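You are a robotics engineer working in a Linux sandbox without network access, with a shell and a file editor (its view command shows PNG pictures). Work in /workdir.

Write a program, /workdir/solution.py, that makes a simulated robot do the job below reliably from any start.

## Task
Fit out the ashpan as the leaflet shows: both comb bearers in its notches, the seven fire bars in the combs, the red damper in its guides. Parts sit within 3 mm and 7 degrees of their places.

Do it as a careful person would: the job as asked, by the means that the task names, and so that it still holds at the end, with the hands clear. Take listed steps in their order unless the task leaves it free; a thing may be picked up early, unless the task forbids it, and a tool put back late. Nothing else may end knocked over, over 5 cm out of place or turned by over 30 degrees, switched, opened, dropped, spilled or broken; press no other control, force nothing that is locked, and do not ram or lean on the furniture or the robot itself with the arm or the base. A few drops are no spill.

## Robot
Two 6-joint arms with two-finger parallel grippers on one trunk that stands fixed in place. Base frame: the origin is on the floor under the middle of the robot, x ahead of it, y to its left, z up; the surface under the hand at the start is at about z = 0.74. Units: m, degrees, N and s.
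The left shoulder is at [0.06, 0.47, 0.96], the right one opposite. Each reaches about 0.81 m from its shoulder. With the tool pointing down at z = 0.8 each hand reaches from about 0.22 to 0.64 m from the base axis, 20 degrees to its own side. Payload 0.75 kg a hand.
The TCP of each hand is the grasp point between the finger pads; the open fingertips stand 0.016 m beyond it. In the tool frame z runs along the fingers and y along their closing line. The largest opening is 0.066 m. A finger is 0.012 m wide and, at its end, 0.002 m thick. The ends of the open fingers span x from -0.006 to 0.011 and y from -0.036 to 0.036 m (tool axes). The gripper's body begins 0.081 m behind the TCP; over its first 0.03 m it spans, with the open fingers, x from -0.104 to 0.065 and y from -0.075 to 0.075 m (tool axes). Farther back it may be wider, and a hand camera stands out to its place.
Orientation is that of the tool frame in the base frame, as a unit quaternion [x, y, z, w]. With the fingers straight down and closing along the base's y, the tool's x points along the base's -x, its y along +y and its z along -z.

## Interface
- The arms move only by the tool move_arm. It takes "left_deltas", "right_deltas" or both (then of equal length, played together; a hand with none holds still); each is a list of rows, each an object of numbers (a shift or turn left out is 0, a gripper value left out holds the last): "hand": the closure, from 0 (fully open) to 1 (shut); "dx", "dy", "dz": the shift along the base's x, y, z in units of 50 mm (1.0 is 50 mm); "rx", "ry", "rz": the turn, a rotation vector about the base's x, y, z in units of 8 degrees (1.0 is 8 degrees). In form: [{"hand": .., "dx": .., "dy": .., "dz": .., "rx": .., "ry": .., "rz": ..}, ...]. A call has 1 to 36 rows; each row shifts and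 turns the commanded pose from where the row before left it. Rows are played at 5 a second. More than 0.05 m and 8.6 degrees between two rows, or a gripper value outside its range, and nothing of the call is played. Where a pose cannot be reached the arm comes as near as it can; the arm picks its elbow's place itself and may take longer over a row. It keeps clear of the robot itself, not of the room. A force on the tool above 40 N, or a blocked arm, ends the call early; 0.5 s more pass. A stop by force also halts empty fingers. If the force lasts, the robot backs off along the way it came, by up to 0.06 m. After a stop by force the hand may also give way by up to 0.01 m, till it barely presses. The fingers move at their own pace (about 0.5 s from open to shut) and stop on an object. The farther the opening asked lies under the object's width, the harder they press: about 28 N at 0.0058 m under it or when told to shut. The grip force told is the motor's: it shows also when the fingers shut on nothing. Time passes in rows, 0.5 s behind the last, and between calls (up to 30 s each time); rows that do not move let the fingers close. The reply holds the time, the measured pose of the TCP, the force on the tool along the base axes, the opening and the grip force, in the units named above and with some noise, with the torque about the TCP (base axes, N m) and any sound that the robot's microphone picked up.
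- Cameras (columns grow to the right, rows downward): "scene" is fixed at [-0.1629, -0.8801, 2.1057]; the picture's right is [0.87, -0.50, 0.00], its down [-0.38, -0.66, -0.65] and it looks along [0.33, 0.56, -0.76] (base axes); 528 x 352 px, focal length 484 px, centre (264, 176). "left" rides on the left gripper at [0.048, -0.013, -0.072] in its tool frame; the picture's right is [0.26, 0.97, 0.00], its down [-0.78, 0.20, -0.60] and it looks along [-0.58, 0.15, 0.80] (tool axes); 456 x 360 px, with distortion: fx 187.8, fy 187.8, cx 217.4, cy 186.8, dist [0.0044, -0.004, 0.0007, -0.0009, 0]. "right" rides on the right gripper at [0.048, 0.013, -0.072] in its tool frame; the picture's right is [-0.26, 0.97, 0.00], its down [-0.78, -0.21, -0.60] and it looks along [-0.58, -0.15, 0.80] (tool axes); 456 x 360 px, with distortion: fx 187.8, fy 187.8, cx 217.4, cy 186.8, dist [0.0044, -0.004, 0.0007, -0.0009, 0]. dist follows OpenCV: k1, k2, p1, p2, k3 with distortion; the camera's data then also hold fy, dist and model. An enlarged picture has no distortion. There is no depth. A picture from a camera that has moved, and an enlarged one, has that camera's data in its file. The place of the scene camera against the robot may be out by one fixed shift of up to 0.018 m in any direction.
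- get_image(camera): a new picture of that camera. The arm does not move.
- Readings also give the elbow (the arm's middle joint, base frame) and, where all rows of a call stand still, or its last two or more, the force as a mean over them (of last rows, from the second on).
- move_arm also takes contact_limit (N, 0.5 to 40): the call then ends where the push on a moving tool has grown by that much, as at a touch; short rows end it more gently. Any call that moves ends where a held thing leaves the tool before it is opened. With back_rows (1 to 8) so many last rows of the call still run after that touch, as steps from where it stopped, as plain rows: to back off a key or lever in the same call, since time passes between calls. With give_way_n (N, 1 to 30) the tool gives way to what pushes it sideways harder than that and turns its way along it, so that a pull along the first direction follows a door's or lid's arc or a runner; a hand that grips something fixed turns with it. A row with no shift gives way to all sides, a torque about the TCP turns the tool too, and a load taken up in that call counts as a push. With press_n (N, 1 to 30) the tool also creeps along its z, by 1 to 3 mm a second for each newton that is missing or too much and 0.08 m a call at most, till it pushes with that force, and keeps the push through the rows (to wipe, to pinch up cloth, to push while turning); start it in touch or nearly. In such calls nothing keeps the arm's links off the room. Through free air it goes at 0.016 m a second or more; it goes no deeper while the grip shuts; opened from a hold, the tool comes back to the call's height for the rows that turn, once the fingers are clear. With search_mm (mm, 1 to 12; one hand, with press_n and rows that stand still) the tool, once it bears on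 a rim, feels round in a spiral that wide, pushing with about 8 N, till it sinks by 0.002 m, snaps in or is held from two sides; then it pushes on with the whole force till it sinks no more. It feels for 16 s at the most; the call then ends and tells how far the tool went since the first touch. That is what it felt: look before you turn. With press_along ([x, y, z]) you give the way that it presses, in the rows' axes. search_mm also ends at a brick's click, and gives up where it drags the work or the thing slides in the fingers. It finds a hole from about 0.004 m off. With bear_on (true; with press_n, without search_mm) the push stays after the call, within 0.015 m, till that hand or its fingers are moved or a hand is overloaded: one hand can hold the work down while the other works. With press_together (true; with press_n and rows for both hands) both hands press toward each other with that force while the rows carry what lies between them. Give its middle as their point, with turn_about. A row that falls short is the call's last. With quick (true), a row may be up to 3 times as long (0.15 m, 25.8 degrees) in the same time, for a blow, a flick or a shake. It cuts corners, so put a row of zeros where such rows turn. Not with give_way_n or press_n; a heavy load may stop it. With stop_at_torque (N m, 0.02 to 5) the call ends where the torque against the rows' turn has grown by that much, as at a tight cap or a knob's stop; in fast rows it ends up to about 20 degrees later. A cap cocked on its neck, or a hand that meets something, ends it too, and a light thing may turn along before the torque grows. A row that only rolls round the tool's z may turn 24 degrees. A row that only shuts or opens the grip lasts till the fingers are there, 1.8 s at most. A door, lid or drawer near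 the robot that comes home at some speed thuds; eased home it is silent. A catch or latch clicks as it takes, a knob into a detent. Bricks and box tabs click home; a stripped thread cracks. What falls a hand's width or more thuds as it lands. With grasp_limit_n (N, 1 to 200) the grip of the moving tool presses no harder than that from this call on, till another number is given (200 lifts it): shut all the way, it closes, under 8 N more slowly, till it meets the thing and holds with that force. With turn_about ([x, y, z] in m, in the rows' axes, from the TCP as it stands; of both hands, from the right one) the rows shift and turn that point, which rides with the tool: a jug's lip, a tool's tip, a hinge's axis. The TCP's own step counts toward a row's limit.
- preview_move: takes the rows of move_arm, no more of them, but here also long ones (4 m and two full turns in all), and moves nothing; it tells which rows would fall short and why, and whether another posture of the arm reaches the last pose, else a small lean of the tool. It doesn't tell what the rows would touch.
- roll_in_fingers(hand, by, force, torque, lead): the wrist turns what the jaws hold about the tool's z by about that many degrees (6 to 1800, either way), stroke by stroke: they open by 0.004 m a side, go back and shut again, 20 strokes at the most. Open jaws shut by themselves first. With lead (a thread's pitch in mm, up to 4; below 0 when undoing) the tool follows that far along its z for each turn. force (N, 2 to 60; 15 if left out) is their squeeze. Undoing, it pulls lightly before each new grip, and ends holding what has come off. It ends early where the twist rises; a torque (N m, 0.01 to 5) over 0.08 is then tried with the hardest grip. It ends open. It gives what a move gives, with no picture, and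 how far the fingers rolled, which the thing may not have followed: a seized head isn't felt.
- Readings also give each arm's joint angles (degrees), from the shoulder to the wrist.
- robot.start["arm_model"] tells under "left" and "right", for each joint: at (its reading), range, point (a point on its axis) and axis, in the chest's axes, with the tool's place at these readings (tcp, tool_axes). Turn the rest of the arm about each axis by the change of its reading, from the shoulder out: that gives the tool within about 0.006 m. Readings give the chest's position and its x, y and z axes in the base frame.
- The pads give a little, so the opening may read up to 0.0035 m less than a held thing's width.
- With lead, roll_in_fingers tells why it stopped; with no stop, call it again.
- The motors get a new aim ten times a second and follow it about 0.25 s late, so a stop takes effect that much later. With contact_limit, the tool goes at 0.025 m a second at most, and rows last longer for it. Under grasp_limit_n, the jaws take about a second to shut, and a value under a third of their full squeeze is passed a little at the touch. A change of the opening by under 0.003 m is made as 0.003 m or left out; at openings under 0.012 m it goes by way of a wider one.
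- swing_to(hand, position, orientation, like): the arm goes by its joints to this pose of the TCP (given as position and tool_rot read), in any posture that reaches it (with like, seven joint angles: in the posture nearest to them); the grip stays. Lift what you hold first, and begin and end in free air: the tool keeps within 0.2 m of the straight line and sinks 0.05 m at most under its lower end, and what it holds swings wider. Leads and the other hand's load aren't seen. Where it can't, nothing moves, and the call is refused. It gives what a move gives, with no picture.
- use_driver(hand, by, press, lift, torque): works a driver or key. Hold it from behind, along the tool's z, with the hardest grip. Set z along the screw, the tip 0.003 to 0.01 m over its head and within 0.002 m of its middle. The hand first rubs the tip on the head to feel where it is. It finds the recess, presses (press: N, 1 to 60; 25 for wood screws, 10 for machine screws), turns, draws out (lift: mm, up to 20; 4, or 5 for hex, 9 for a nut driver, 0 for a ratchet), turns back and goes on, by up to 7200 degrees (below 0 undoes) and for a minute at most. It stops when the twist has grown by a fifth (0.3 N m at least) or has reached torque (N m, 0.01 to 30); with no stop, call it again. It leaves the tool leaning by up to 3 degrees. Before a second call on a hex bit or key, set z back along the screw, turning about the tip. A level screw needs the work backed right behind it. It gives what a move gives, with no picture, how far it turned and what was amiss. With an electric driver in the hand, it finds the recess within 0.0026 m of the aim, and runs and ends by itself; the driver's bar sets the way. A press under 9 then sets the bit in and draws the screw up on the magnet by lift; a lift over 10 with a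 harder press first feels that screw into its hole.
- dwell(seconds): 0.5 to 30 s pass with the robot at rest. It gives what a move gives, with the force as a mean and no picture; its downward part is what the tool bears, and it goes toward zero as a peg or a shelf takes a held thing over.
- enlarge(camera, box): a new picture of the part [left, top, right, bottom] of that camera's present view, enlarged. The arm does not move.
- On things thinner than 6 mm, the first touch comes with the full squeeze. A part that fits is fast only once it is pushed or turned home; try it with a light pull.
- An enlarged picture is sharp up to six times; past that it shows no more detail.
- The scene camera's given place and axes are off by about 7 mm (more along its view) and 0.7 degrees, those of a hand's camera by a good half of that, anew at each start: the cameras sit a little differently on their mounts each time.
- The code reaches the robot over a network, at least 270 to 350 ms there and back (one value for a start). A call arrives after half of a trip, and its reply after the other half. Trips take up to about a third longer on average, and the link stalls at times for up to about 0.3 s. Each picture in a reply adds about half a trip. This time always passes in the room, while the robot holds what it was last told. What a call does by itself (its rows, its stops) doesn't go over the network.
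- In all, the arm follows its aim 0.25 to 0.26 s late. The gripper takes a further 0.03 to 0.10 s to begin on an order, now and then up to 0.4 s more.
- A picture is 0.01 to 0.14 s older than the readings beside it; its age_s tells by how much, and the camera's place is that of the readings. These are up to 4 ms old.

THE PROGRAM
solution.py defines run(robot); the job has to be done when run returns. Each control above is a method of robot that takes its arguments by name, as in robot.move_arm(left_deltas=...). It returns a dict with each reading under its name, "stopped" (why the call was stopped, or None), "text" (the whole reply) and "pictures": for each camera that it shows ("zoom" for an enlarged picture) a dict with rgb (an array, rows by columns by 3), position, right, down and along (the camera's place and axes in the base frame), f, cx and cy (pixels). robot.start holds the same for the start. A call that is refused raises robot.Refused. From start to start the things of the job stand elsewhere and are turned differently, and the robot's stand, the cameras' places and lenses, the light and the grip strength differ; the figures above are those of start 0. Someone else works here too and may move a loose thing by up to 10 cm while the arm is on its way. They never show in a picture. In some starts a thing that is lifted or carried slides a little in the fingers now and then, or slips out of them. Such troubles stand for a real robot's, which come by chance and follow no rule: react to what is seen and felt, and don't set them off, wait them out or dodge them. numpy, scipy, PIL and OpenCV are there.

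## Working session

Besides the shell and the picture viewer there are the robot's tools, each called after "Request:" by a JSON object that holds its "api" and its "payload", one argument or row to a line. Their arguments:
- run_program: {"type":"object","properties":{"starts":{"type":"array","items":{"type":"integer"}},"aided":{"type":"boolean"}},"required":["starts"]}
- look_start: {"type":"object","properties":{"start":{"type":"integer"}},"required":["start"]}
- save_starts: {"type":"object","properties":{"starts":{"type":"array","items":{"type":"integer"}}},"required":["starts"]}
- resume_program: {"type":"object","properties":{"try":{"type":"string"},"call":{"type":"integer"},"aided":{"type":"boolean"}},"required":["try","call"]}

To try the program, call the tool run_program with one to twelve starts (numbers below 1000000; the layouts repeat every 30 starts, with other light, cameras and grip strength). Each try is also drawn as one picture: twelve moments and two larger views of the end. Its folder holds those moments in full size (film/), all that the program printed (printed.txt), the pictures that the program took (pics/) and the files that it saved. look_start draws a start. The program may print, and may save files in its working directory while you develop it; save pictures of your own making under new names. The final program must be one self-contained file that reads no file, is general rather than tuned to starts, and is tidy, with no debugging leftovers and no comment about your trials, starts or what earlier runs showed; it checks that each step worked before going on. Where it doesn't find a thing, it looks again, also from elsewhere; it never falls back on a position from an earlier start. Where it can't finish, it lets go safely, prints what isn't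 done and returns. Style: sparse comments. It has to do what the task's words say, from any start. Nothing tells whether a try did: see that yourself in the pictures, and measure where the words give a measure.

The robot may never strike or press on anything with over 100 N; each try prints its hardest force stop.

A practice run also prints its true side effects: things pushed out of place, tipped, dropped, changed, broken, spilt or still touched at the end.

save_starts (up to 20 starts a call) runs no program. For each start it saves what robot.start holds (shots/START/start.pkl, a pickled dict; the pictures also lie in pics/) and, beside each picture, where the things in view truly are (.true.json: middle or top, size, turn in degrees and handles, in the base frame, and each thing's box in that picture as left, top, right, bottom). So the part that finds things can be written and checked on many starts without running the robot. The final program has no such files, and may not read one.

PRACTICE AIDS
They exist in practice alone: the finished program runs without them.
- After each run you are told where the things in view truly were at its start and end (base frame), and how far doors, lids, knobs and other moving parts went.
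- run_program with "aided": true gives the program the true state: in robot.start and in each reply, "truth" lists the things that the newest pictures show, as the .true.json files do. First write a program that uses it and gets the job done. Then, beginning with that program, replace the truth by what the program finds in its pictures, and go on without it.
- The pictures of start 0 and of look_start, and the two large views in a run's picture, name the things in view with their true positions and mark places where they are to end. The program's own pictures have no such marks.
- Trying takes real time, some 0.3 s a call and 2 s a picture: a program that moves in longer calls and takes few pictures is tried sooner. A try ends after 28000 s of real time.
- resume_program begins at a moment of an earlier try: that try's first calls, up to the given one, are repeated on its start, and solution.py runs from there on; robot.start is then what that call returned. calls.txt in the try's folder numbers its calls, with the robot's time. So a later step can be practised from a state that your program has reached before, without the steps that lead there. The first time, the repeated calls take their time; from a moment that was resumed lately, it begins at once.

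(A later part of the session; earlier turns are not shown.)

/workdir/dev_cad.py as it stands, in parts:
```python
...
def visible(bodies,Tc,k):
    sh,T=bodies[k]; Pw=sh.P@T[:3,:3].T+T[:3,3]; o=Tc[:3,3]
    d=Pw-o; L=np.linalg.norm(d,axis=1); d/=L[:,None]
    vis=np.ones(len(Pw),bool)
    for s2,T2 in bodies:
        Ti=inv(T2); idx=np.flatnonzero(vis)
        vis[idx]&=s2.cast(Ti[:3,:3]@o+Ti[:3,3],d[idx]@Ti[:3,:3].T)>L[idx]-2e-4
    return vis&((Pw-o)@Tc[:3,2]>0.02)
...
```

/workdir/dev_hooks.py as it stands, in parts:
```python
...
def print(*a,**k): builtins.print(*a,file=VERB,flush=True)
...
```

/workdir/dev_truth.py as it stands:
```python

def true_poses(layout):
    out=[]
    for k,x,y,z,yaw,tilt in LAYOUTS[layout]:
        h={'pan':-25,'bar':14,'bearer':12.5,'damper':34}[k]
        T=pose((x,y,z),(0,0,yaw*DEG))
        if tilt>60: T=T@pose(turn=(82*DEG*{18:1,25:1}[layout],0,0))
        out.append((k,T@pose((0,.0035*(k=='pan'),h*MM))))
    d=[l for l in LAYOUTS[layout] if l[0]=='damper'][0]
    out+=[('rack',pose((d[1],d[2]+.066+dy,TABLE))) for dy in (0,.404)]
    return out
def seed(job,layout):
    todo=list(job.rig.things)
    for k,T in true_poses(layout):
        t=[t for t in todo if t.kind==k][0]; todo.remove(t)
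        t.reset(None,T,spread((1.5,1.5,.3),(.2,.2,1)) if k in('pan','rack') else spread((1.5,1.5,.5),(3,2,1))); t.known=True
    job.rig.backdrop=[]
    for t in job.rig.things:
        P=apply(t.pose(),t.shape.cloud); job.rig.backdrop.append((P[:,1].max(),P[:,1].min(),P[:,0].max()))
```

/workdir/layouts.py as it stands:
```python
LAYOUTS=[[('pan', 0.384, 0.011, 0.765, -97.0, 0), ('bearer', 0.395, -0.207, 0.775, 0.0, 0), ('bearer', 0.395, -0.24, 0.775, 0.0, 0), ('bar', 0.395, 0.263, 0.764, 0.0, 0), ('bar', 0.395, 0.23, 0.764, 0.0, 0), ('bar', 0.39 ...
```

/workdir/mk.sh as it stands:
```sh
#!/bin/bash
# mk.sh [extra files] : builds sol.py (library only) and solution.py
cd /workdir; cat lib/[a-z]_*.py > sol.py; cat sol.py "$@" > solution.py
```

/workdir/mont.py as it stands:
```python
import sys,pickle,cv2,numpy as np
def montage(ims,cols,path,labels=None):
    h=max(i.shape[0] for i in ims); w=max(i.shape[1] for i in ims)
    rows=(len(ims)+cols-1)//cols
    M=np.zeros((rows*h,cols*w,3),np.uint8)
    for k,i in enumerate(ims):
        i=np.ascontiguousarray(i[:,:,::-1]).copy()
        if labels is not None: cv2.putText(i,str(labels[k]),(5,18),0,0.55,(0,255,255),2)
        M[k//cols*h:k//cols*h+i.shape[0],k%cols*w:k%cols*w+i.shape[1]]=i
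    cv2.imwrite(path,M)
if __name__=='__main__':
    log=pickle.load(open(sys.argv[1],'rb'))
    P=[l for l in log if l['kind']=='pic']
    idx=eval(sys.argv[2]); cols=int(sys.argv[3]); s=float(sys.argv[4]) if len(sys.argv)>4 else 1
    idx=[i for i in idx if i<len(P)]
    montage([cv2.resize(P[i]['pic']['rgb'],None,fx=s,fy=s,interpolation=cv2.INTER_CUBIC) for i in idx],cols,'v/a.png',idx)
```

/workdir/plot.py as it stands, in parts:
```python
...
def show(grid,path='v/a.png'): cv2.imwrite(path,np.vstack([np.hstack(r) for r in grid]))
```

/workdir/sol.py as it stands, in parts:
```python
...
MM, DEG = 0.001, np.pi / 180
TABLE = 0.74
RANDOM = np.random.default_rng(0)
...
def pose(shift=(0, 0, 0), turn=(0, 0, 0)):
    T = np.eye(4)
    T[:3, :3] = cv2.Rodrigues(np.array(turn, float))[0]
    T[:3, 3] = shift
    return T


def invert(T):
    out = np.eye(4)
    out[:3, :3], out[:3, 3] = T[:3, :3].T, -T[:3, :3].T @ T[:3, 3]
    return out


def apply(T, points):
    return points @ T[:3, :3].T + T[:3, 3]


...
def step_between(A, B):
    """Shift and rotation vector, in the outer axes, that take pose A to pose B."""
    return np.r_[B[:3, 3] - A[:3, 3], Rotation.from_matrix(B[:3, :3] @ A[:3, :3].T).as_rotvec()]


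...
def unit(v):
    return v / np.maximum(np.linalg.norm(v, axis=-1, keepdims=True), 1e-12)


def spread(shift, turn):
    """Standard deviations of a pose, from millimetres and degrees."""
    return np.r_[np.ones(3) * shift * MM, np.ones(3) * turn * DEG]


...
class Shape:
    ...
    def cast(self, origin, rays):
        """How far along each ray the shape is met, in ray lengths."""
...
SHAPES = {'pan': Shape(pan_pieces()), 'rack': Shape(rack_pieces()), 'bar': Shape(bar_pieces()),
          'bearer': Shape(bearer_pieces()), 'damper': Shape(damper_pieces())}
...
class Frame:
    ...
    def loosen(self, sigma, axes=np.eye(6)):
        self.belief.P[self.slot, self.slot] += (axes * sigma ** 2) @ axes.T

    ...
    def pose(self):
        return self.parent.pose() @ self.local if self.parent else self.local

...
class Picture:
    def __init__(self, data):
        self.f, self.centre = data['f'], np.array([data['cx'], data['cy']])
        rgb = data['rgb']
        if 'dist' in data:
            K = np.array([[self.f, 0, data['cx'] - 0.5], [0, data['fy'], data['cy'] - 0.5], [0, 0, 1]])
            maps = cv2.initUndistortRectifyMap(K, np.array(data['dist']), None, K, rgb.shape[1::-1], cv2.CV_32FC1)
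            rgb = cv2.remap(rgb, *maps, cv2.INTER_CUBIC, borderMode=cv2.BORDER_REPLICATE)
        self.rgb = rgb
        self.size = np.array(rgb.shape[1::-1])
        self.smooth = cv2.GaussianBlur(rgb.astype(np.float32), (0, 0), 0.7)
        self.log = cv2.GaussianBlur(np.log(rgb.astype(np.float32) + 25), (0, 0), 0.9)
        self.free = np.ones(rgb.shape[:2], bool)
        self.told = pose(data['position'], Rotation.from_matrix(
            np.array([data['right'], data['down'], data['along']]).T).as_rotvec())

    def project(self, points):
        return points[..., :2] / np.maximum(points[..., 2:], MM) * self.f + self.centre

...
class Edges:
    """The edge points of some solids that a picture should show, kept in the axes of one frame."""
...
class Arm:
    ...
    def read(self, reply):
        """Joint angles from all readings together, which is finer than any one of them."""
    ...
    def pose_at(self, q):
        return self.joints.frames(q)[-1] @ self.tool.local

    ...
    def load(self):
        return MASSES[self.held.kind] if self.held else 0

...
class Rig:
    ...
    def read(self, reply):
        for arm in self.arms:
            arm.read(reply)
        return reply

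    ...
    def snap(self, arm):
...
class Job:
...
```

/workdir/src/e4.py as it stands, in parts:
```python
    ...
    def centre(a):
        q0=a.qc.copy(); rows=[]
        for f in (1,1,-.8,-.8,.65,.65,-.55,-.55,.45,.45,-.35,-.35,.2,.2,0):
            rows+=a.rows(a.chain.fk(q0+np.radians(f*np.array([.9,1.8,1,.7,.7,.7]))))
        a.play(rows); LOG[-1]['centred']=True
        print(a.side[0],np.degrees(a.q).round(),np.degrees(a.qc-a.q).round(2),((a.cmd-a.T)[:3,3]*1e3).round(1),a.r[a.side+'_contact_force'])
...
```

View /workdir/v/a.png

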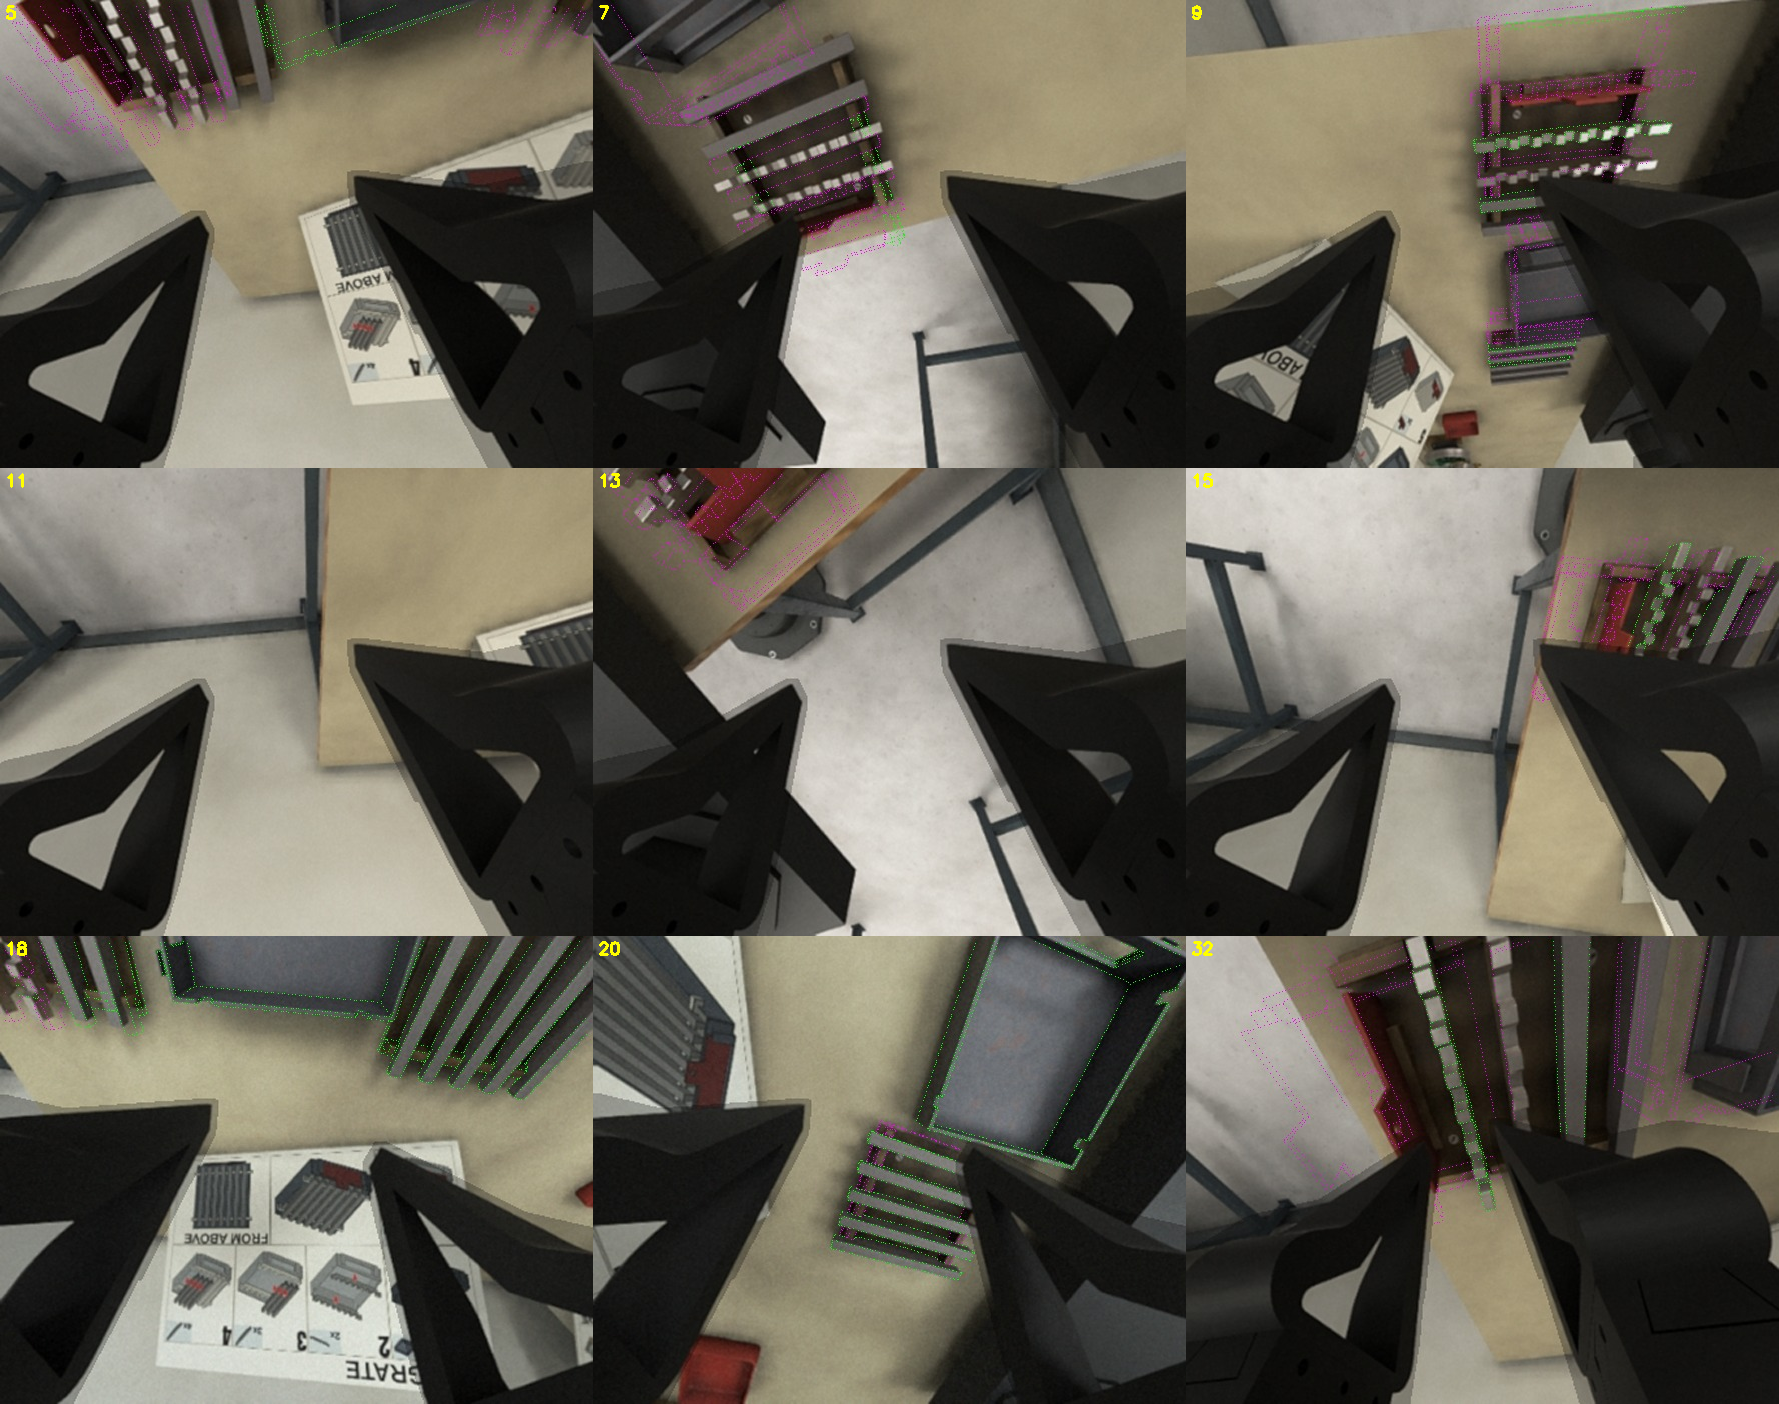

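```bash
cd /workdir && grep -A22 "PLAN fire bar 7" runs/016_start9/verbose.txt | cut -c1-170; echo; grep -A40 "PLAN comb bearer 2" runs/016_start2/verbose.txt | cut -c1-170; grep -h PLAN runs/016_start3/verbose.txt; python - <<'E'
import pickle,numpy as np
log,N=pickle.load(open('/workdir/runs/016_start9/log.pkl','rb'))
last=None
for i,(n,k,r) in enumerate(log):
    if n=='get_image' and 175<i<215:
        print(i,[(t['centre'],t['tilt'],t['foot_top_z']) for t in r['truth'] if t['name']=='fire bar' and (t['centre'][2]>.79 or t['centre'][1]<-.01)])
for s in (5,6,7):
    log,N=pickle.load(open(f'/workdir/runs/016_start{s}/log.pkl','rb'))
    for i,(n,k,r) in enumerate(log):
        if isinstance(r,dict) and r.get('stopped'): print(s,i,[round(x.get('dz',0)*50,1) for x in list(k.values())[0]],r['text'][:600].replace('\n',' | '),r.keys()-log[i-1][2].keys())
E
```

```text
PLAN fire bar 7 bar10 right r0 o0 l15 0.024 None
  #183 gap r 30.0 -> 30.4 0.1 t 339.6
  #185 look r pan0:0.95 rac1:0.70 bea3:0.76 bar5:1.00 bar6:1.00 bar7:1.00 bar9:1.00 bar10:0.92 bar11:0.98 dam12:0.86
  #186 gap r 24.0 -> 24.3 0.1 t 343.2
  #187 reach r z 64.0 miss [ 0.28 -0.72 -0.93] F [0.6 0.3 1.2] gap 24.3
  #188 reach r z 44.0 miss [-0.36 -1.16 -0.08] F [-0.2 -0.7  1.1] gap 24.3
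  #189 gap r 0.0 -> 11.4 24.2 t 348.1
  #190 reach r z 103.7 miss [-0.78 -1.64 -0.45] F [ 0.  -0.9 -5. ] gap 11.4
  #191 look r pan0:0.95 rac1:0.81 rac2:0.64 bea3:0.79 bar5:1.00 bar6:1.00 bar7:1.00 bar9:0.89 bar10:0.89 bar11:0.96 dam12:0.90
      held off [-0.81  0.01 -1.27 -0.22 -0.95 -0.05] doubt [1.64 0.18 0.78 1.65 0.81 0.17]
  #193 look r pan0:0.87 rac1:0.73 rac2:0.72 bea3:0.56 bar5:0.92 bar6:0.87 bar7:0.96 bar8:0.86 bar9:0.95 bar10:0.79 bar11:0.73
      held off [-4.41 -0.03  0.25 -0.25 -3.43 -0.16] doubt [1.75 0.15 0.85 1.72 0.85 0.16]
  #194 reach r z 80.9 miss [ 0.24 -1.51 -0.12] F [ 0.8 -0.3 -2.3] gap 11.4
  #195 look r pan0:0.84 rac1:0.73 rac2:0.71 bea3:0.61 bea4:0.78 bar5:0.80 bar6:0.93 bar7:0.95 bar8:0.97 bar9:0.94 bar10:0.73 bar11:0.83
      held off [-5.38 -0.05 -0.09 -0.13 -2.4  -0.08] doubt [1.49 0.13 0.69 1.71 0.69 0.13]
  #196 reach r z 81.0 miss [ 0.87 -1.58  0.33] F [-3.4 -3.9 -2.4] gap 11.4
  #197 look r pan0:0.88 rac1:0.73 rac2:0.68 bea3:0.63 bea4:0.67 bar5:0.82 bar6:0.91 bar7:0.96 bar8:0.95 bar9:0.94 bar10:0.75 bar11:0.80
      held off [-6.04 -0.04 -0.41 -0.46 -1.98 -0.15] doubt [1.33 0.11 0.6  1.59 0.6  0.11]
  #198 reach r z 80.9 miss [ 0.81 -0.43  0.68] F [-3.8 -5.1 -2.4] gap 11.4
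  #199 look r pan0:0.87 rac1:0.74 rac2:0.66 bea3:0.59 bar5:0.89 bar6:0.89 bar7:0.96 bar8:0.97 bar9:0.93 bar10:0.79 bar11:0.81
      held off [-6.66 -0.06 -0.56 -0.56 -1.57 -0.15] doubt [1.21 0.1  0.55 1.56 0.53 0.1 ]
  #200 reach r z 70.4 miss [-0.72  0.19  1.33] F [-2.4 -1.4  3.5] gap 11.4
  #201 gap r 17.4 -> 17.5 0.0 t 362.1

PLAN comb bearer 2 bea4 right r0 o-10 l40 0.015 r0 o-21 l40
  #51 gap r 30.0 -> 29.9 0.1 t 110.8
  #54 look r pan0:0.86 rac1:0.61 bea4:0.64 bar10:0.84 bar11:0.73 dam12:0.63
  #55 gap r 15.0 -> 15.0 0.1 t 122.3
  #56 reach r z 62.5 miss [-0.88 -0.67 -1.23] F [0.1 0.6 0.5] gap 15.0
  #57 reach r z 42.5 miss [-0.38 -0.26  0.37] F [-1.8 -0.4  1.5] gap 15.0
  #58 gap r 0.0 -> 7.8 25.4 t 127.2
  #59 reach r z 103.0 miss [-0.72 -0.19 -2.56] F [ 0.7  0.3 -5. ] gap 7.8
  #60 look r pan0:0.88 rac1:0.60 bea4:0.68 bar10:0.87 bar11:0.70 dam12:0.62
      held off [-0.02 -0.    0.47  0.21  0.28 -0.14] doubt [0.17 0.16 0.19 0.36 0.15 0.11]
!! comb bearer 2 the right arm finds no clear way
PLAN comb bearer 1 bea3 right r0 o-10 l40 0.015 r0 o-21 l40
PLAN comb bearer 2 bea4 right r0 o-10 l28 0.015 None
PLAN fire bar 1 bar5 left r0 o-0 l28 0.024 None
PLAN fire bar 2 bar6 left r0 o-0 l15 0.024 None
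PLAN fire bar 3 bar8 left r0 o-0 l15 0.024 None
PLAN fire bar 4 bar7 left r0 o-0 l15 0.024 None
PLAN fire bar 5 bar9 left r0 o0 l15 0.024 None
PLAN fire bar 6 bar10 right r0 o0 l28 0.019 None
PLAN fire bar 7 bar11 right r0 o0 l15 0.024 None
177 [([0.395, -0.091, 0.764], 0, [0.75, 0.778]), ([0.424, 0.0, 0.805], 4, [0.785, 0.824])]
182 [([0.395, -0.091, 0.764], 0, [0.75, 0.778])]
185 [([0.395, -0.091, 0.764], 0, [0.75, 0.778])]
191 [([0.394, -0.093, 0.824], 2, [0.809, 0.838])]
193 [([0.42, -0.021, 0.839], 2, [0.823, 0.855])]
195 [([0.426, -0.024, 0.802], 4, [0.782, 0.822])]
197 [([0.427, -0.024, 0.802], 3, [0.784, 0.82])]
199 [([0.428, -0.023, 0.802], 3, [0.784, 0.82])]
204 [([0.427, -0.022, 0.792], 3, [0.773, 0.811])]
207 [([0.427, -0.022, 0.792], 3, [0.773, 0.811])]
214 [([0.427, -0.022, 0.792], 3, [0.773, 0.811])]
5 100 [24.2, 25.8, 15.9, 6.0, 0] time: 183.0 | left_position: [0.3575, 0.3211, 0.834] | left_tool_rot: [-0.355, 0.93, -0.048, -0.087] | left_contact_force: [-0.4, 1.1, -2.3] | left_torque: [-0.05, -0.06, -0.02] | left_finger_gap: 0.0 | left_grasp_force: 24.3 | left_joint angles: [20.2, 13.5, 0.0, 120.4, 13.9, 51.0, 52.6] | left_elbow: [0.18, 0.426, 1.2381] | right_position: [0.4, -0.4089, 1.0139] | right_tool_rot: [-0.087, 0.995, 0.005, 0.05] | right_contact_force: [1.0, 0.3, 0.0] | right_torque: [0.04, -0.01, 0.01] | right_finger_gap: 0.0398 | right_grasp_force: 0.0 | right_joint angles: [10.1, -5.6, 0.0, 105.6, 0.1, 74.3, 0.1] | right_elbow: [0.0889, -0.4 {'stopped in row 5 (left hand)'}
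6 37 [25.2, 26.4, 15.8, 5.9, 0] time: 84.4 | left_position: [0.4026, 0.4115, 1.0162] | left_tool_rot: [0.089, 0.995, -0.003, 0.049] | left_contact_force: [0.3, 0.6, -1.9] | left_torque: [-0.05, 0.04, 0.02] | left_finger_gap: 0.066 | left_grasp_force: 0.1 | left_joint angles: [9.8, -5.2, 0.0, 104.6, -0.1, 75.0, -0.4] | left_elbow: [0.092, 0.4652, 1.264] | right_position: [0.406, -0.158, 0.8429] | right_tool_rot: [-0.006, 0.971, -0.01, -0.239] | right_contact_force: [-0.2, -0.9, -2.2] | right_torque: [0.02, -0.1, 0.03] | right_finger_gap: 0.0 | right_grasp_force: 23.4 | right_joint angles: [35.8, 46.7, 0.0, 63.3, 14.7, 93.7, 32.8] | right_elbow: [0.2701, -0. {'stopped in row 5 (right hand)'}
7 55 [26.5, 25.7, 15.8, 5.9, 0] time: 117.7 | left_position: [0.4004, 0.4112, 1.0132] | left_tool_rot: [0.086, 0.995, -0.003, 0.046] | left_contact_force: [0.4, -1.0, -1.0] | left_torque: [0.01, 0.0, 0.02] | left_finger_gap: 0.066 | left_grasp_force: 0.1 | left_joint angles: [9.9, -5.3, 0.0, 105.3, -0.1, 74.8, 0.0] | left_elbow: [0.091, 0.4649, 1.264] | right_position: [0.4039, -0.2059, 0.8476] | right_tool_rot: [0.009, 0.992, 0.003, -0.127] | right_contact_force: [-0.2, 0.3, -1.7] | right_torque: [0.08, -0.02, 0.0] | right_finger_gap: 0.0 | right_grasp_force: 26.0 | right_joint angles: [33.7, 32.0, 0.0, 86.3, 8.7, 73.9, 31.3] | right_elbow: [0.2339, -0.35 {'stopped in row 5 (right hand)'}
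```

```bash
cd /workdir && python - <<'E'
from layouts import LAYOUTS
for i,L in enumerate(LAYOUTS):
    p=[l for l in L if l[0]=='pan'][0]; d=[l for l in L if l[0]=='damper'][0]
    loose=[(l[0][:3],l[1],l[2],l[4])+((l[5],) if l[5]>10 else ()) for l in L if l[0] in('bar','bearer') and l[3]<.76]
    print(i,'pan',p[1],p[2],p[4],'rack',d[1],round(d[2]+.066,3),loose)
E
python -c "
import cv2;print(cv2.__version__,hasattr(cv2,'createLineSegmentDetector'))"
```

```text
0 pan 0.384 0.011 -97.0 rack 0.395 -0.207 [('bar', 0.31, 0.365, 143.0)]
1 pan 0.36 0.028 -83.0 rack 0.345 -0.157 [('bar', 0.213, 0.371, -74.0)]
2 pan 0.486 0.003 -84.0 rack 0.495 -0.207 [('bar', 0.431, 0.372, -44.0)]
3 pan 0.474 0.045 -172.0 rack 0.445 -0.157 [('bar', 0.501, 0.434, -43.0)]
4 pan 0.451 -0.061 5.0 rack 0.445 -0.257 [('bar', 0.369, 0.304, 33.0)]
5 pan 0.345 0.003 -7.0 rack 0.345 -0.207 [('bar', 0.351, 0.318, 42.0)]
6 pan 0.433 0.047 -101.0 rack 0.395 -0.157 [('bar', 0.448, 0.435, 123.0)]
7 pan 0.38 -0.011 -171.0 rack 0.395 -0.207 [('bar', 0.391, 0.298, 179.0), ('bar', 0.368, 0.368, 30.0)]
8 pan 0.556 0.036 68.0 rack 0.445 -0.157 [('bea', 0.516, -0.25, -5.0), ('bar', 0.639, 0.36, 20.0), ('bar', 0.326, 0.031, -87.0)]
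9 pan 0.43 0.041 -102.0 rack 0.395 -0.157 [('bea', 0.422, -0.255, -8.0), ('bar', 0.439, 0.411, -21.0)]
10 pan 0.309 0.053 5.0 rack 0.345 -0.157 []
11 pan 0.501 0.043 -79.0 rack 0.445 -0.157 [('bea', 0.525, -0.252, 175.0), ('bar', 0.385, 0.406, 5.0)]
12 pan 0.358 -0.007 -80.0 rack 0.395 -0.207 [('bar', 0.445, 0.338, 113.0)]
13 pan 0.489 -0.005 21.0 rack 0.395 -0.207 [('bar', 0.461, 0.365, -35.0)]
14 pan 0.458 0.009 102.0 rack 0.395 -0.207 [('bea', 0.403, -0.309, 177.0), ('bar', 0.536, 0.365, -32.0)]
15 pan 0.449 0.082 -116.0 rack 0.345 -0.107 [('bar', 0.455, 0.437, 20.0), ('bar', 0.385, -0.208, 2.0)]
16 pan 0.385 -0.002 -6.0 rack 0.395 -0.207 [('bar', 0.476, 0.381, 48.0), ('bar', 0.434, -0.307, 175.0)]
17 pan 0.477 0.013 -83.0 rack 0.445 -0.207 [('bea', 0.471, -0.109, -2.0), ('bar', 0.621, 0.288, -136.0)]
18 pan 0.576 -0.008 5.0 rack 0.445 -0.207 [('bar', 0.377, 0.294, 179.0, 83)]
19 pan 0.431 0.102 -100.0 rack 0.395 -0.107 [('bar', 0.461, 0.453, 156.0)]
20 pan 0.418 0.038 -73.0 rack 0.445 -0.157 [('bar', 0.315, 0.35, 79.0), ('bar', 0.592, 0.361, -2.0)]
21 pan 0.454 0.047 -102.0 rack 0.445 -0.157 [('bea', 0.457, -0.257, -174.0), ('bar', 0.357, 0.356, -178.0)]
22 pan 0.396 0.068 -91.0 rack 0.345 -0.157 [('bar', 0.366, 0.392, 175.0)]
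23 pan 0.387 -0.008 -77.0 rack 0.395 -0.207 [('bar', 0.411, 0.387, -59.0)]
24 pan 0.394 0.095 173.0 rack 0.345 -0.107 [('bea', 0.36, -0.202, -177.0), ('bar', 0.418, 0.468, -152.0)]
25 pan 0.412 -0.001 96.0 rack 0.395 -0.207 [('bar', 0.436, 0.368, 173.0), ('bar', 0.373, -0.113, 1.0, 83)]
26 pan 0.414 -0.015 -95.0 rack 0.395 -0.207 [('bea', 0.476, -0.309, -1.0), ('bar', 0.362, 0.369, 25.0), ('bar', 0.409, 0.299, 2.0)]
27 pan 0.494 -0.053 83.0 rack 0.395 -0.257 [('bar', 0.366, 0.252, -19.0), ('bar', 0.354, -0.05, -84.0)]
28 pan 0.434 -0.023 -90.0 rack 0.445 -0.257 [('bea', 0.456, -0.364, 179.0), ('bar', 0.491, 0.29, -4.0), ('bar', 0.527, -0.141, 10.0)]
29 pan 0.438 0.056 -83.0 rack 0.445 -0.157 [('bar', 0.432, 0.427, 93.0)]
4.12.0 True
```

View /workdir/v/scenes1.png

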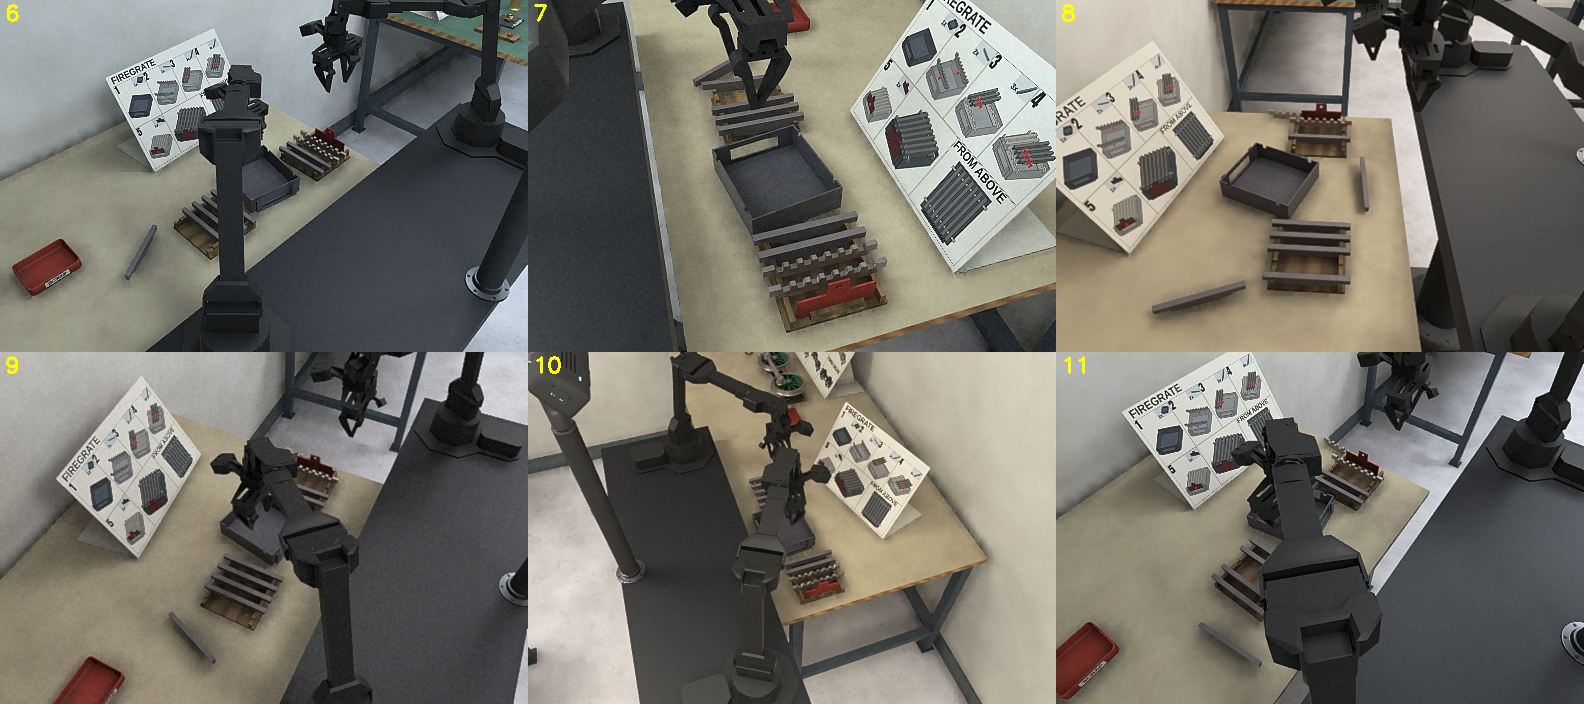

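```bash
cd /workdir && cat > lib/f_find.py <<'E'


# ---------------------------------------------------------------- finding things

# How things usually rest: roll about the long axis in degrees, and height of the lowest point over the table in mm.
RESTS = {'pan': [(0, 0)], 'rack': [(0, 0)], 'bar': [(0, 0), (0, 10), (0, 10), (82, 0), (0, 34)],
         'bearer': [(0, 0), (0, 22), (90, 0), (90, 28)], 'damper': [(0, 8), (0, 8), (90, 0), (90, 8)]}
FIXTURES = 'pan', 'rack'


def poses(shifts, turns):
    T = np.tile(np.eye(4), (len(shifts), 1, 1))
    T[:, :3, :3], T[:, :3, 3] = turns.as_matrix(), shifts
    return T


class Sketch:
    """A coarse edge model with a table of what hides what, quick to try at many poses."""

    def __init__(self, kind):
        shape = SHAPES[kind]
        convex = np.flatnonzero(shape.convex)
        keep = convex[np.argsort(shape.rank[convex])[:240 if kind in FIXTURES else 120]]
        self.points = shape.points[keep].astype(np.float32)
        self.steps = (shape.steps[keep] * len(convex) / len(keep)).astype(np.float32)
        eyes = 10 * unit(np.array(list(itertools.product(range(-4, 5), repeat=3))) + (0.03, 0.02, 0.01))
        self.visible = np.array([shape.cast(eye, shape.points[keep] - eye) > 1 - 4e-5 for eye in eyes])
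        along = np.abs(unit(self.steps))
        self.level = np.flatnonzero(along[:, :2 if kind in FIXTURES else 1].max(1) > 0.999)
        corners = np.vstack(shape.pieces)
        self.corners = corners[ConvexHull(corners).vertices]


SKETCHES = {kind: Sketch(kind) for kind in SHAPES}


class Clues:
    """What one picture offers to a search: straight segments, and the distance to edges of each direction."""

    def __init__(self, picture):
        self.picture = picture
        gx, gy = (cv2.Sobel(picture.log, -1, *order) / 8 for order in ((1, 0), (0, 1)))
        self.distances = np.array([self.distance_to_edges(gx, gy, k * np.pi / 12) for k in range(12)])
        grey = picture.log.mean(2), picture.log[..., 0] - picture.log[..., 1] + 4
        found = [cv2.createLineSegmentDetector().detect(np.clip((g - 3.2) * 100, 0, 255).astype(np.uint8))[0] for g in grey]
        ends = np.vstack([np.zeros((0, 1, 4))] + [f for f in found if f is not None]).reshape(-1, 2, 2) + 0.5
        self.segments = ends[np.linalg.norm(ends[:, 1] - ends[:, 0], axis=1) > 12]

    @staticmethod
    def distance_to_edges(gx, gy, angle):
        c, s = np.cos(angle), np.sin(angle)
        y, x = np.mgrid[-3:4, -3:4]
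        kernel = np.exp(-0.5 * ((c * x + s * y) / 0.4) ** 2 - 0.5 * ((c * y - s * x) / 1.5) ** 2)
        across, along = (np.linalg.norm(cv2.filter2D(g.astype(np.float32), -1, kernel / kernel.sum()), axis=2)
                         for g in (c * gx + s * gy, c * gy - s * gx))
        ridge = across >= cv2.dilate(across, ((np.abs(c * y - s * x) < 0.5) & (np.hypot(x, y) < 1.5)).astype(np.uint8))
        edge = ridge & (across > 0.025) & (across > 3 * along)
        return cv2.distanceTransform((~edge).astype(np.uint8), cv2.DIST_L2, 3)

    def begin(self, things):
        """Take the camera's place as it is now believed, and note what the known things cover."""
        picture = self.picture
        self.camera = picture.arm.pose_at(picture.q) @ picture.arm.camera.local
        self.depth = np.where(picture.free, np.inf, 0).astype(np.float32)
        self.depth[[0, 1, 2, -3, -2, -1]] = self.depth[:, [0, 1, 2, -3, -2, -1]] = 0
        self.explained = (~picture.free).astype(np.uint8)
        for thing in things:
            self.cover(thing)

    def rays(self, pixels):
        flat = (pixels - self.picture.centre) / self.picture.f
        return np.concatenate([flat, np.ones_like(flat[..., :1])], -1)

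    def cover(self, thing):
        T = invert(thing.pose()) @ self.camera
        grid = np.mgrid[1:self.picture.size[0]:2, 1:self.picture.size[1]:2].T
        depth = thing.shape.cast(T[:3, 3], self.rays(grid).reshape(-1, 3) @ T[:3, :3].T).reshape(grid.shape[:2])
        depth = cv2.erode(np.kron(depth, np.ones((2, 2))).astype(np.float32), np.ones((3, 3), np.uint8))
        self.depth = np.minimum(self.depth, depth - 4 * MM)
        points = apply(invert(T), Edges(self.picture, invert(T), [(thing.shape, np.eye(4))], []).points)
        for u in self.picture.project(points).astype(int).tolist():
            cv2.circle(self.explained, u, 2, 1, -1)

    def leads(self):
        """For each segment not yet explained: the eye, the rays through both ends, and a weight."""
        t = np.linspace(0.05, 0.95, 10)[:, None, None]
        u = np.clip((self.segments[:, 0] * t + self.segments[:, 1] * (1 - t)).astype(int), 0, self.picture.size - 1)
        fresh = 1 - self.explained[u[..., 1], u[..., 0]].mean(0)
        rays = self.rays(self.segments) @ self.camera[:3, :3].T
        weight = np.linalg.norm(self.segments[:, 1] - self.segments[:, 0], axis=1) * fresh * (fresh > 0.3)
        return np.c_[np.tile(self.camera[:3, 3], (len(rays), 1)), rays.reshape(-1, 6), weight]

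    def score(self, sketch, T, blur, count=None):
        """Length in pixels of the model's edges that the picture shows, and of those that it should show."""
        out, picture = np.zeros((2, len(T))), self.picture
        V = (invert(self.camera) @ T).astype(np.float32)
        near = (V[:, 2, 3] < 0.55) & (np.abs(V[:, :2, 3]) < V[:, 2:3, 3] * 1.25 + 0.1).all(1)
        R, shift = V[near, :3, :3], V[near, :3, 3:]
        P, D = R @ sketch.points[:count].T + shift, R @ sketch.steps[:count].T
        z = np.maximum(P[:, 2], 0.01)
        x, y = P[:, 0] / z, P[:, 1] / z
        dx, dy = D[:, 0] - x * D[:, 2], D[:, 1] - y * D[:, 2]
        u = np.clip(x * picture.f + picture.centre[0], 0, picture.size[0] - 1).astype(int)
        v = np.clip(y * picture.f + picture.centre[1], 0, picture.size[1] - 1).astype(int)
        eye = -R.transpose(0, 2, 1) @ P
        eye = np.rint(4 * eye / np.abs(eye).max(1, keepdims=True) + 4).astype(int)
        shown = sketch.visible[eye[:, 0] * 81 + eye[:, 1] * 9 + eye[:, 2], np.arange(P.shape[2])] & (self.depth[v, u] > z)
        length = np.hypot(dx, dy) / np.maximum(z, 0.15) * picture.f * shown * (z > 0.03)
        distance = self.distances[np.rint(np.arctan2(dx, -dy) / np.pi * 12).astype(int) % 12, v, u]
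        out[:, near] = (length * np.exp(-0.5 * (distance / blur) ** 2)).sum(1), length.sum(1)
        return out


class Finder:
    """Looks for things of a kind anywhere on the table, in several pictures at once."""

    def __init__(self, pictures, known):
        for picture in pictures:
            picture.clues = picture.clues or Clues(picture)
            picture.clues.begin(known)
        self.clues, self.known = [picture.clues for picture in pictures], list(known)

    def add(self, thing):
        self.known.append(thing)
        for clues in self.clues:
            clues.cover(thing)

    def merit(self, kind, T, blur, count=None):
        shown, due = sum(clues.score(SKETCHES[kind], T, blur, count) for clues in self.clues)
        return shown - (0.3 + 0.06 * blur) * due

    def guesses(self, kind, n, odd):
        """Poses that lay a level edge of the model along a segment; the share `odd` of them lie anyhow."""
        sketch, leads = SKETCHES[kind], np.vstack([clues.leads() for clues in self.clues])
        leads = leads[(leads[:, [5, 8]] < -0.2).all(1) & (leads[:, 9] > 0)]
        if not len(leads):
            return np.zeros((0, 4, 4))
        lead = RANDOM.choice(leads, n, p=leads[:, 9] / leads[:, 9].sum())
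        edge, odd = RANDOM.choice(sketch.level, n), RANDOM.random((3, n)) < odd * np.array([[1], [0.6], [0.5]])
        roll, level = RANDOM.choice(RESTS[kind], n).T
        level = np.where(odd[0], RANDOM.uniform(0, 65, n), level) * MM
        roll = np.where(odd[1], RANDOM.uniform(0, 180, n), roll) * DEG * RANDOM.choice((-1, 1), n)
        quarter = np.arctan2(sketch.steps[edge, 1], sketch.steps[edge, 0]) + RANDOM.choice((0, np.pi), n)
        rest = Rotation.from_euler('zx', np.c_[quarter, roll])
        corners, point = rest.as_matrix() @ sketch.corners.T, rest.apply(sketch.points[edge])
        low, high = corners.min(2), corners.max(2)
        height = TABLE + level + point[:, 2] - low[:, 2]
        a, b = (lead[:, :3] + ray * ((h - lead[:, 2]) / ray[:, 2])[:, None]
                for ray, h in ((lead[:, 3:6], height), (lead[:, 6:9], height + odd[2] * RANDOM.normal(0, 0.02, n))))
        slack, way = high[:, 0] - low[:, 0] - np.linalg.norm(b - a, axis=1), unit(b - a)
        point[:, 0] = low[:, 0] + slack * np.clip(RANDOM.uniform(-0.6, 1.6, n), 0, 1)
        turn = Rotation.from_euler('yz', np.c_[-np.arcsin(way[:, 2]), np.arctan2(way[:, 1], way[:, 0])])
        T = poses(a - turn.apply(point), turn * rest)
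        return T[(slack > -0.02) & self.on_table(kind, T)]

    @staticmethod
    def on_table(kind, T):
        lowest = (T[:, 2, :3] @ SKETCHES[kind].corners.T).min(1) + T[:, 2, 3] - TABLE
        return (T[:, 0, 3] > 0.1) & (T[:, 0, 3] < 0.8) & (np.abs(T[:, 1, 3]) < 0.7) & (lowest > -0.004) & (lowest < 0.075)

    def candidates(self, kind, odd, extra=(), steady=True):
        """The best poses, far enough apart, each improved by random steps; best first."""
        T = self.guesses(kind, 20000, odd)
        T = T[np.argsort(-self.merit(kind, T, 3, 32))[:1500]]
        T = np.array(list(extra) + list(T[np.argsort(-self.merit(kind, T, 2.5))])).reshape(-1, 4, 4)
        picked = []
        for k in range(len(T)):
            if len(picked) < 24 + len(extra) and all(np.abs(np.abs(T[k, :3]) - np.abs(T[j, :3])).max() > 0.3 or
                                                     np.linalg.norm((T[k] - T[j])[:3, 3]) > 0.008 for j in picked):
                picked.append(k)
        T = T[picked]
        sigma = spread(3, (7, 1.5, 1.5)) if kind not in FIXTURES else spread((3, 3, 0), (0, 0, 1.5)) if steady else spread(3, 1.5)
        for blur in (2.5, 2.5, 2, 2, 1.5, 1.5, 1.2, 1.2) if len(T) else ():
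            steps = RANDOM.normal(size=(len(T), 30, 6)) * sigma * (RANDOM.random((len(T), 30, 6)) < 0.5) * blur / 2.5
            steps[:, 0] = 0
            steps = steps.reshape(-1, 6)
            tries = np.repeat(T, 30, 0) @ poses(steps[:, :3], Rotation.from_rotvec(steps[:, 3:]))
            merit = (self.merit(kind, tries, blur) - 1e4 * (steady & ~self.on_table(kind, tries))).reshape(len(T), 30)
            T = tries[merit.argmax(1) + 30 * np.arange(len(T))]
        return T[np.argsort(-self.merit(kind, T, 1.2))]
E
python - <<'E'
s=open('/workdir/lib/b_belief.py').read()
s=s.replace("self.free = np.ones(rgb.shape[:2], bool)","self.free, self.clues = np.ones(rgb.shape[:2], bool), None")
open('/workdir/lib/b_belief.py','w').write(s)
E
./mk.sh
cat > replay.py <<'E'
from sol import *
from layouts import LAYOUTS
exec(open('/workdir/dev_truth.py').read())
import pickle,time,sys,glob
from mont import montage
np.set_printoptions(precision=2,suppress=True,linewidth=200)
def decode(r):
    r=dict(r); r['pictures']={c:{**p,'rgb':cv2.imdecode(np.frombuffer(p['rgb'],np.uint8),1)} for c,p in r['pictures'].items()}; return r
class Replay:
    def __init__(s,run):
        s.log,s.notes=pickle.load(open(glob.glob(f'/workdir/runs/{run}/log.pkl')[0],'rb')); s.start=s.log[0][2]; s.i=0
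    def get_image(s,**k): return decode(s.log[s.i][2])
    enlarge=get_image
    def steps(s,rig,upto=10**9):
        for s.i,(name,k,r) in enumerate(s.log[:upto]):
            if name in('move_arm','swing_to') and isinstance(r,dict):
                q=[a.joints.q for a in rig.arms]; rig.read(r)
                for a,q0 in zip(rig.arms,q): a.joints.loosen(np.full(6,0.04*DEG*np.sqrt(np.abs(a.joints.q-q0).max())))
            if name in('get_image','enlarge'): yield s.i,rig.arms[k['camera']=='right']
def overlay(pic,items,scale=1.3,cam=None):
    im=cv2.resize((255*(pic.rgb/255.)**.7*np.where(pic.free,1,.75)[:,:,None]).astype(np.uint8),None,fx=scale,fy=scale,interpolation=cv2.INTER_CUBIC)
    view=invert(pic.arm.pose_at(pic.q)@pic.arm.camera.local if cam is None else cam)
    for kind,T,col in items:
        e=Edges(pic,view@T,[(SHAPES[kind],np.eye(4))],[(SHAPES[k],view@U) for k,U,_ in items if U is not T])
        for u in pic.project(apply(view@T,e.points))*scale: im[int(u[1]),int(u[0])]=col
    return im
E
cat > t_pan.py <<'E'
from replay import *
ims=[];lab=[]
for s in (2,3,4,5,6,7,9,10):
    R=Replay(f'016_start{s}'); job=Job(R); rig=job.rig
    Tt=[T for k,T in true_poses(s) if k=='pan'][0]
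    for i,arm in R.steps(rig,21):
        pic=rig.snap(arm)
        if i in(5,7,18,20):
            t0=time.time(); f=Finder([pic],[]); t1=time.time(); C=f.candidates('pan',0,steady=False); t2=time.time()
            sh,due=pic.clues.score(SKETCHES['pan'],C,1.2)
            d=step_between(Tt,C[0])/spread(1,1)
            print(s,i,'%.2f %.2f'%(t1-t0,t2-t1),d.round(),(sh/(due+1e-9))[:4],due[:4].round(),len(pic.clues.segments))
            if i in (7,18) and s in (2,3,4,5,6,10): ims.append(overlay(pic,[('pan',C[0],(0,255,0))],1)); lab.append((s,i))
montage(ims,4,'v/a.png',lab)
E
time python t_pan.py
```

```text
2 5 0.18 0.21 [ 0.  7.  1. -0. -0. -3.] [0.72 0.71 0.71 0.7 ] [1683. 1678. 1676. 1683.] 149
2 7 0.15 0.20 [ 6.  3.  2.  0.  1. -3.] [0.86 0.81 0.83 0.58] [ 859.  871.  833. 1281.] 95
2 18 0.14 0.18 [13. -4.  4.  1. -4. -1.] [0.75 0.75 0.72 0.63] [1562. 1574. 1591. 1559.] 161
2 20 0.14 0.20 [ 7.  2. -4.  1. -2. -1.] [0.77 0.77 0.73 0.72] [ 990.  988. 1000.  929.] 90
3 5 0.15 0.19 [ 8.  5. -6. -2. -2.  5.] [0.66 0.62 0.63 0.6 ] [1436. 1459. 1393. 1496.] 141
3 7 0.14 0.18 [  -9.  -10.    0.   -1.   -4. -173.] [0.58 0.7  0.57 0.72] [854. 540. 903. 457.] 100
3 18 0.15 0.19 [12.  2.  1.  0. -4. -4.] [0.74 0.7  0.53 0.53] [1336. 1372. 1402. 1365.] 185
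3 20 0.15 0.22 [ 2.  5. -9.  1.  1. -3.] [0.74 0.73 0.73 0.7 ] [1060. 1083. 1074. 1061.] 112
4 5 0.15 0.18 [ -2. -14.  -3.   0.   2.   2.] [0.74 0.73 0.73 0.72] [1500. 1499. 1492. 1496.] 157
4 7 0.13 0.20 [-8. -8. -4. -1. -0.  2.] [0.77 0.75 0.7  0.64] [1163. 1203. 1173. 1147.] 115
4 18 0.15 0.19 [-11.  18.  -4.   4.   2.   0.] [0.75 0.62 0.6  0.6 ] [1400. 1431. 1340. 1349.] 155
4 20 0.14 0.19 [ -1.  14.   1.  -0.   0. -90.] [0.8  0.76 0.47 0.75] [ 343.  370. 1472.  349.] 102
5 5 0.14 0.16 [ -2.  17.   3.  -0.  -2. 174.] [0.66 0.63 0.59 0.6 ] [815. 792. 898. 818.] 145
5 7 0.15 0.18 [ 292. -117.    8.   -4.    0.  -14.] [0.72 0.62 0.69 0.63] [1058. 1305.  970. 1199.] 117
5 18 0.14 0.18 [ -2.  -2.  -1.   3.   0. 177.] [0.66 0.64 0.6  0.58] [896. 876. 972. 944.] 128
5 20 0.14 0.19 [  7.   1.  -1.   3.  -2. 179.] [0.49 0.47 0.47 0.54] [1380. 1512. 1414.  866.] 109
6 5 0.14 0.19 [   6.   -3.   -5.   -0.   -0. -178.] [0.77 0.68 0.72 0.71] [ 882. 1041.  930.  873.] 133
6 7 0.15 0.20 [   0.   -5.    0.    3.   -1. -180.] [0.83 0.81 0.84 0.75] [660. 583. 541. 618.] 122
6 18 0.14 0.18 [-60. 318.  -2.  -1.  -1.  99.] [0.6  0.6  0.57 0.58] [1307. 1266. 1394. 1146.] 144
6 20 0.14 0.19 [-0. -6.  0. -3. -0.  2.] [0.6  0.59 0.6  0.58] [1272. 1287. 1215. 1147.] 109
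7 5 0.15 0.17 [ 1.  1. -2. -1.  0. -1.] [0.74 0.73 0.59 0.68] [1002.  976. 1081.  755.] 202
7 7 0.14 0.19 [274. -42.   4.  -2.  -0. 169.] [0.74 0.76 0.74 0.6 ] [ 891.  815.  806. 1235.] 132
7 18 0.15 0.19 [-1. 27. -6.  4.  3.  1.] [0.75 0.63 0.6  0.57] [ 971.  967. 1070. 1170.] 131
7 20 0.14 0.18 [-5. 19. -4.  3. -1. -1.] [0.66 0.65 0.63 0.62] [1244. 1251. 1020. 1011.] 137
9 5 0.13 0.17 [  3.  -2.   0.   1.  -1. 177.] [0.75 0.72 0.65 0.63] [1110. 1157. 1163. 1198.] 146
9 7 0.13 0.18 [ 8.  2.  0.  0.  0. -4.] [0.87 0.79 0.72 0.69] [683. 676. 662. 693.] 126
9 18 0.13 0.18 [-54. 307.   1.   1.   2. 105.] [0.59 0.58 0.58 0.57] [1301. 1303. 1229. 1151.] 155
9 20 0.13 0.20 [ 3. -8.  8. -0. -1.  5.] [0.65 0.62 0.63 0.62] [1261. 1410. 1330. 1252.] 107
10 5 0.13 0.17 [369.  23.  -4.  -0.  -5.   4.] [0.73 0.72 0.52 0.73] [ 432.  440. 1050.  419.] 144
10 7 0.13 0.17 [-3. 16.  2.  1.  0. -0.] [0.77 0.76 0.68 0.66] [803. 789. 812. 824.] 119
10 18 0.14 0.17 [ 60. 305.  -5.  -3.  -2.  -2.] [0.57 0.56 0.69 0.56] [1212. 1224.  725. 1160.] 168
10 20 0.14 0.22 [  18.    3.   -1.    8.    1. -179.] [0.69 0.64 0.62 0.62] [1352. 1370. 1398. 1388.] 134
real	0m13.131s
user	0m17.668s
sys	0m0.625s
```

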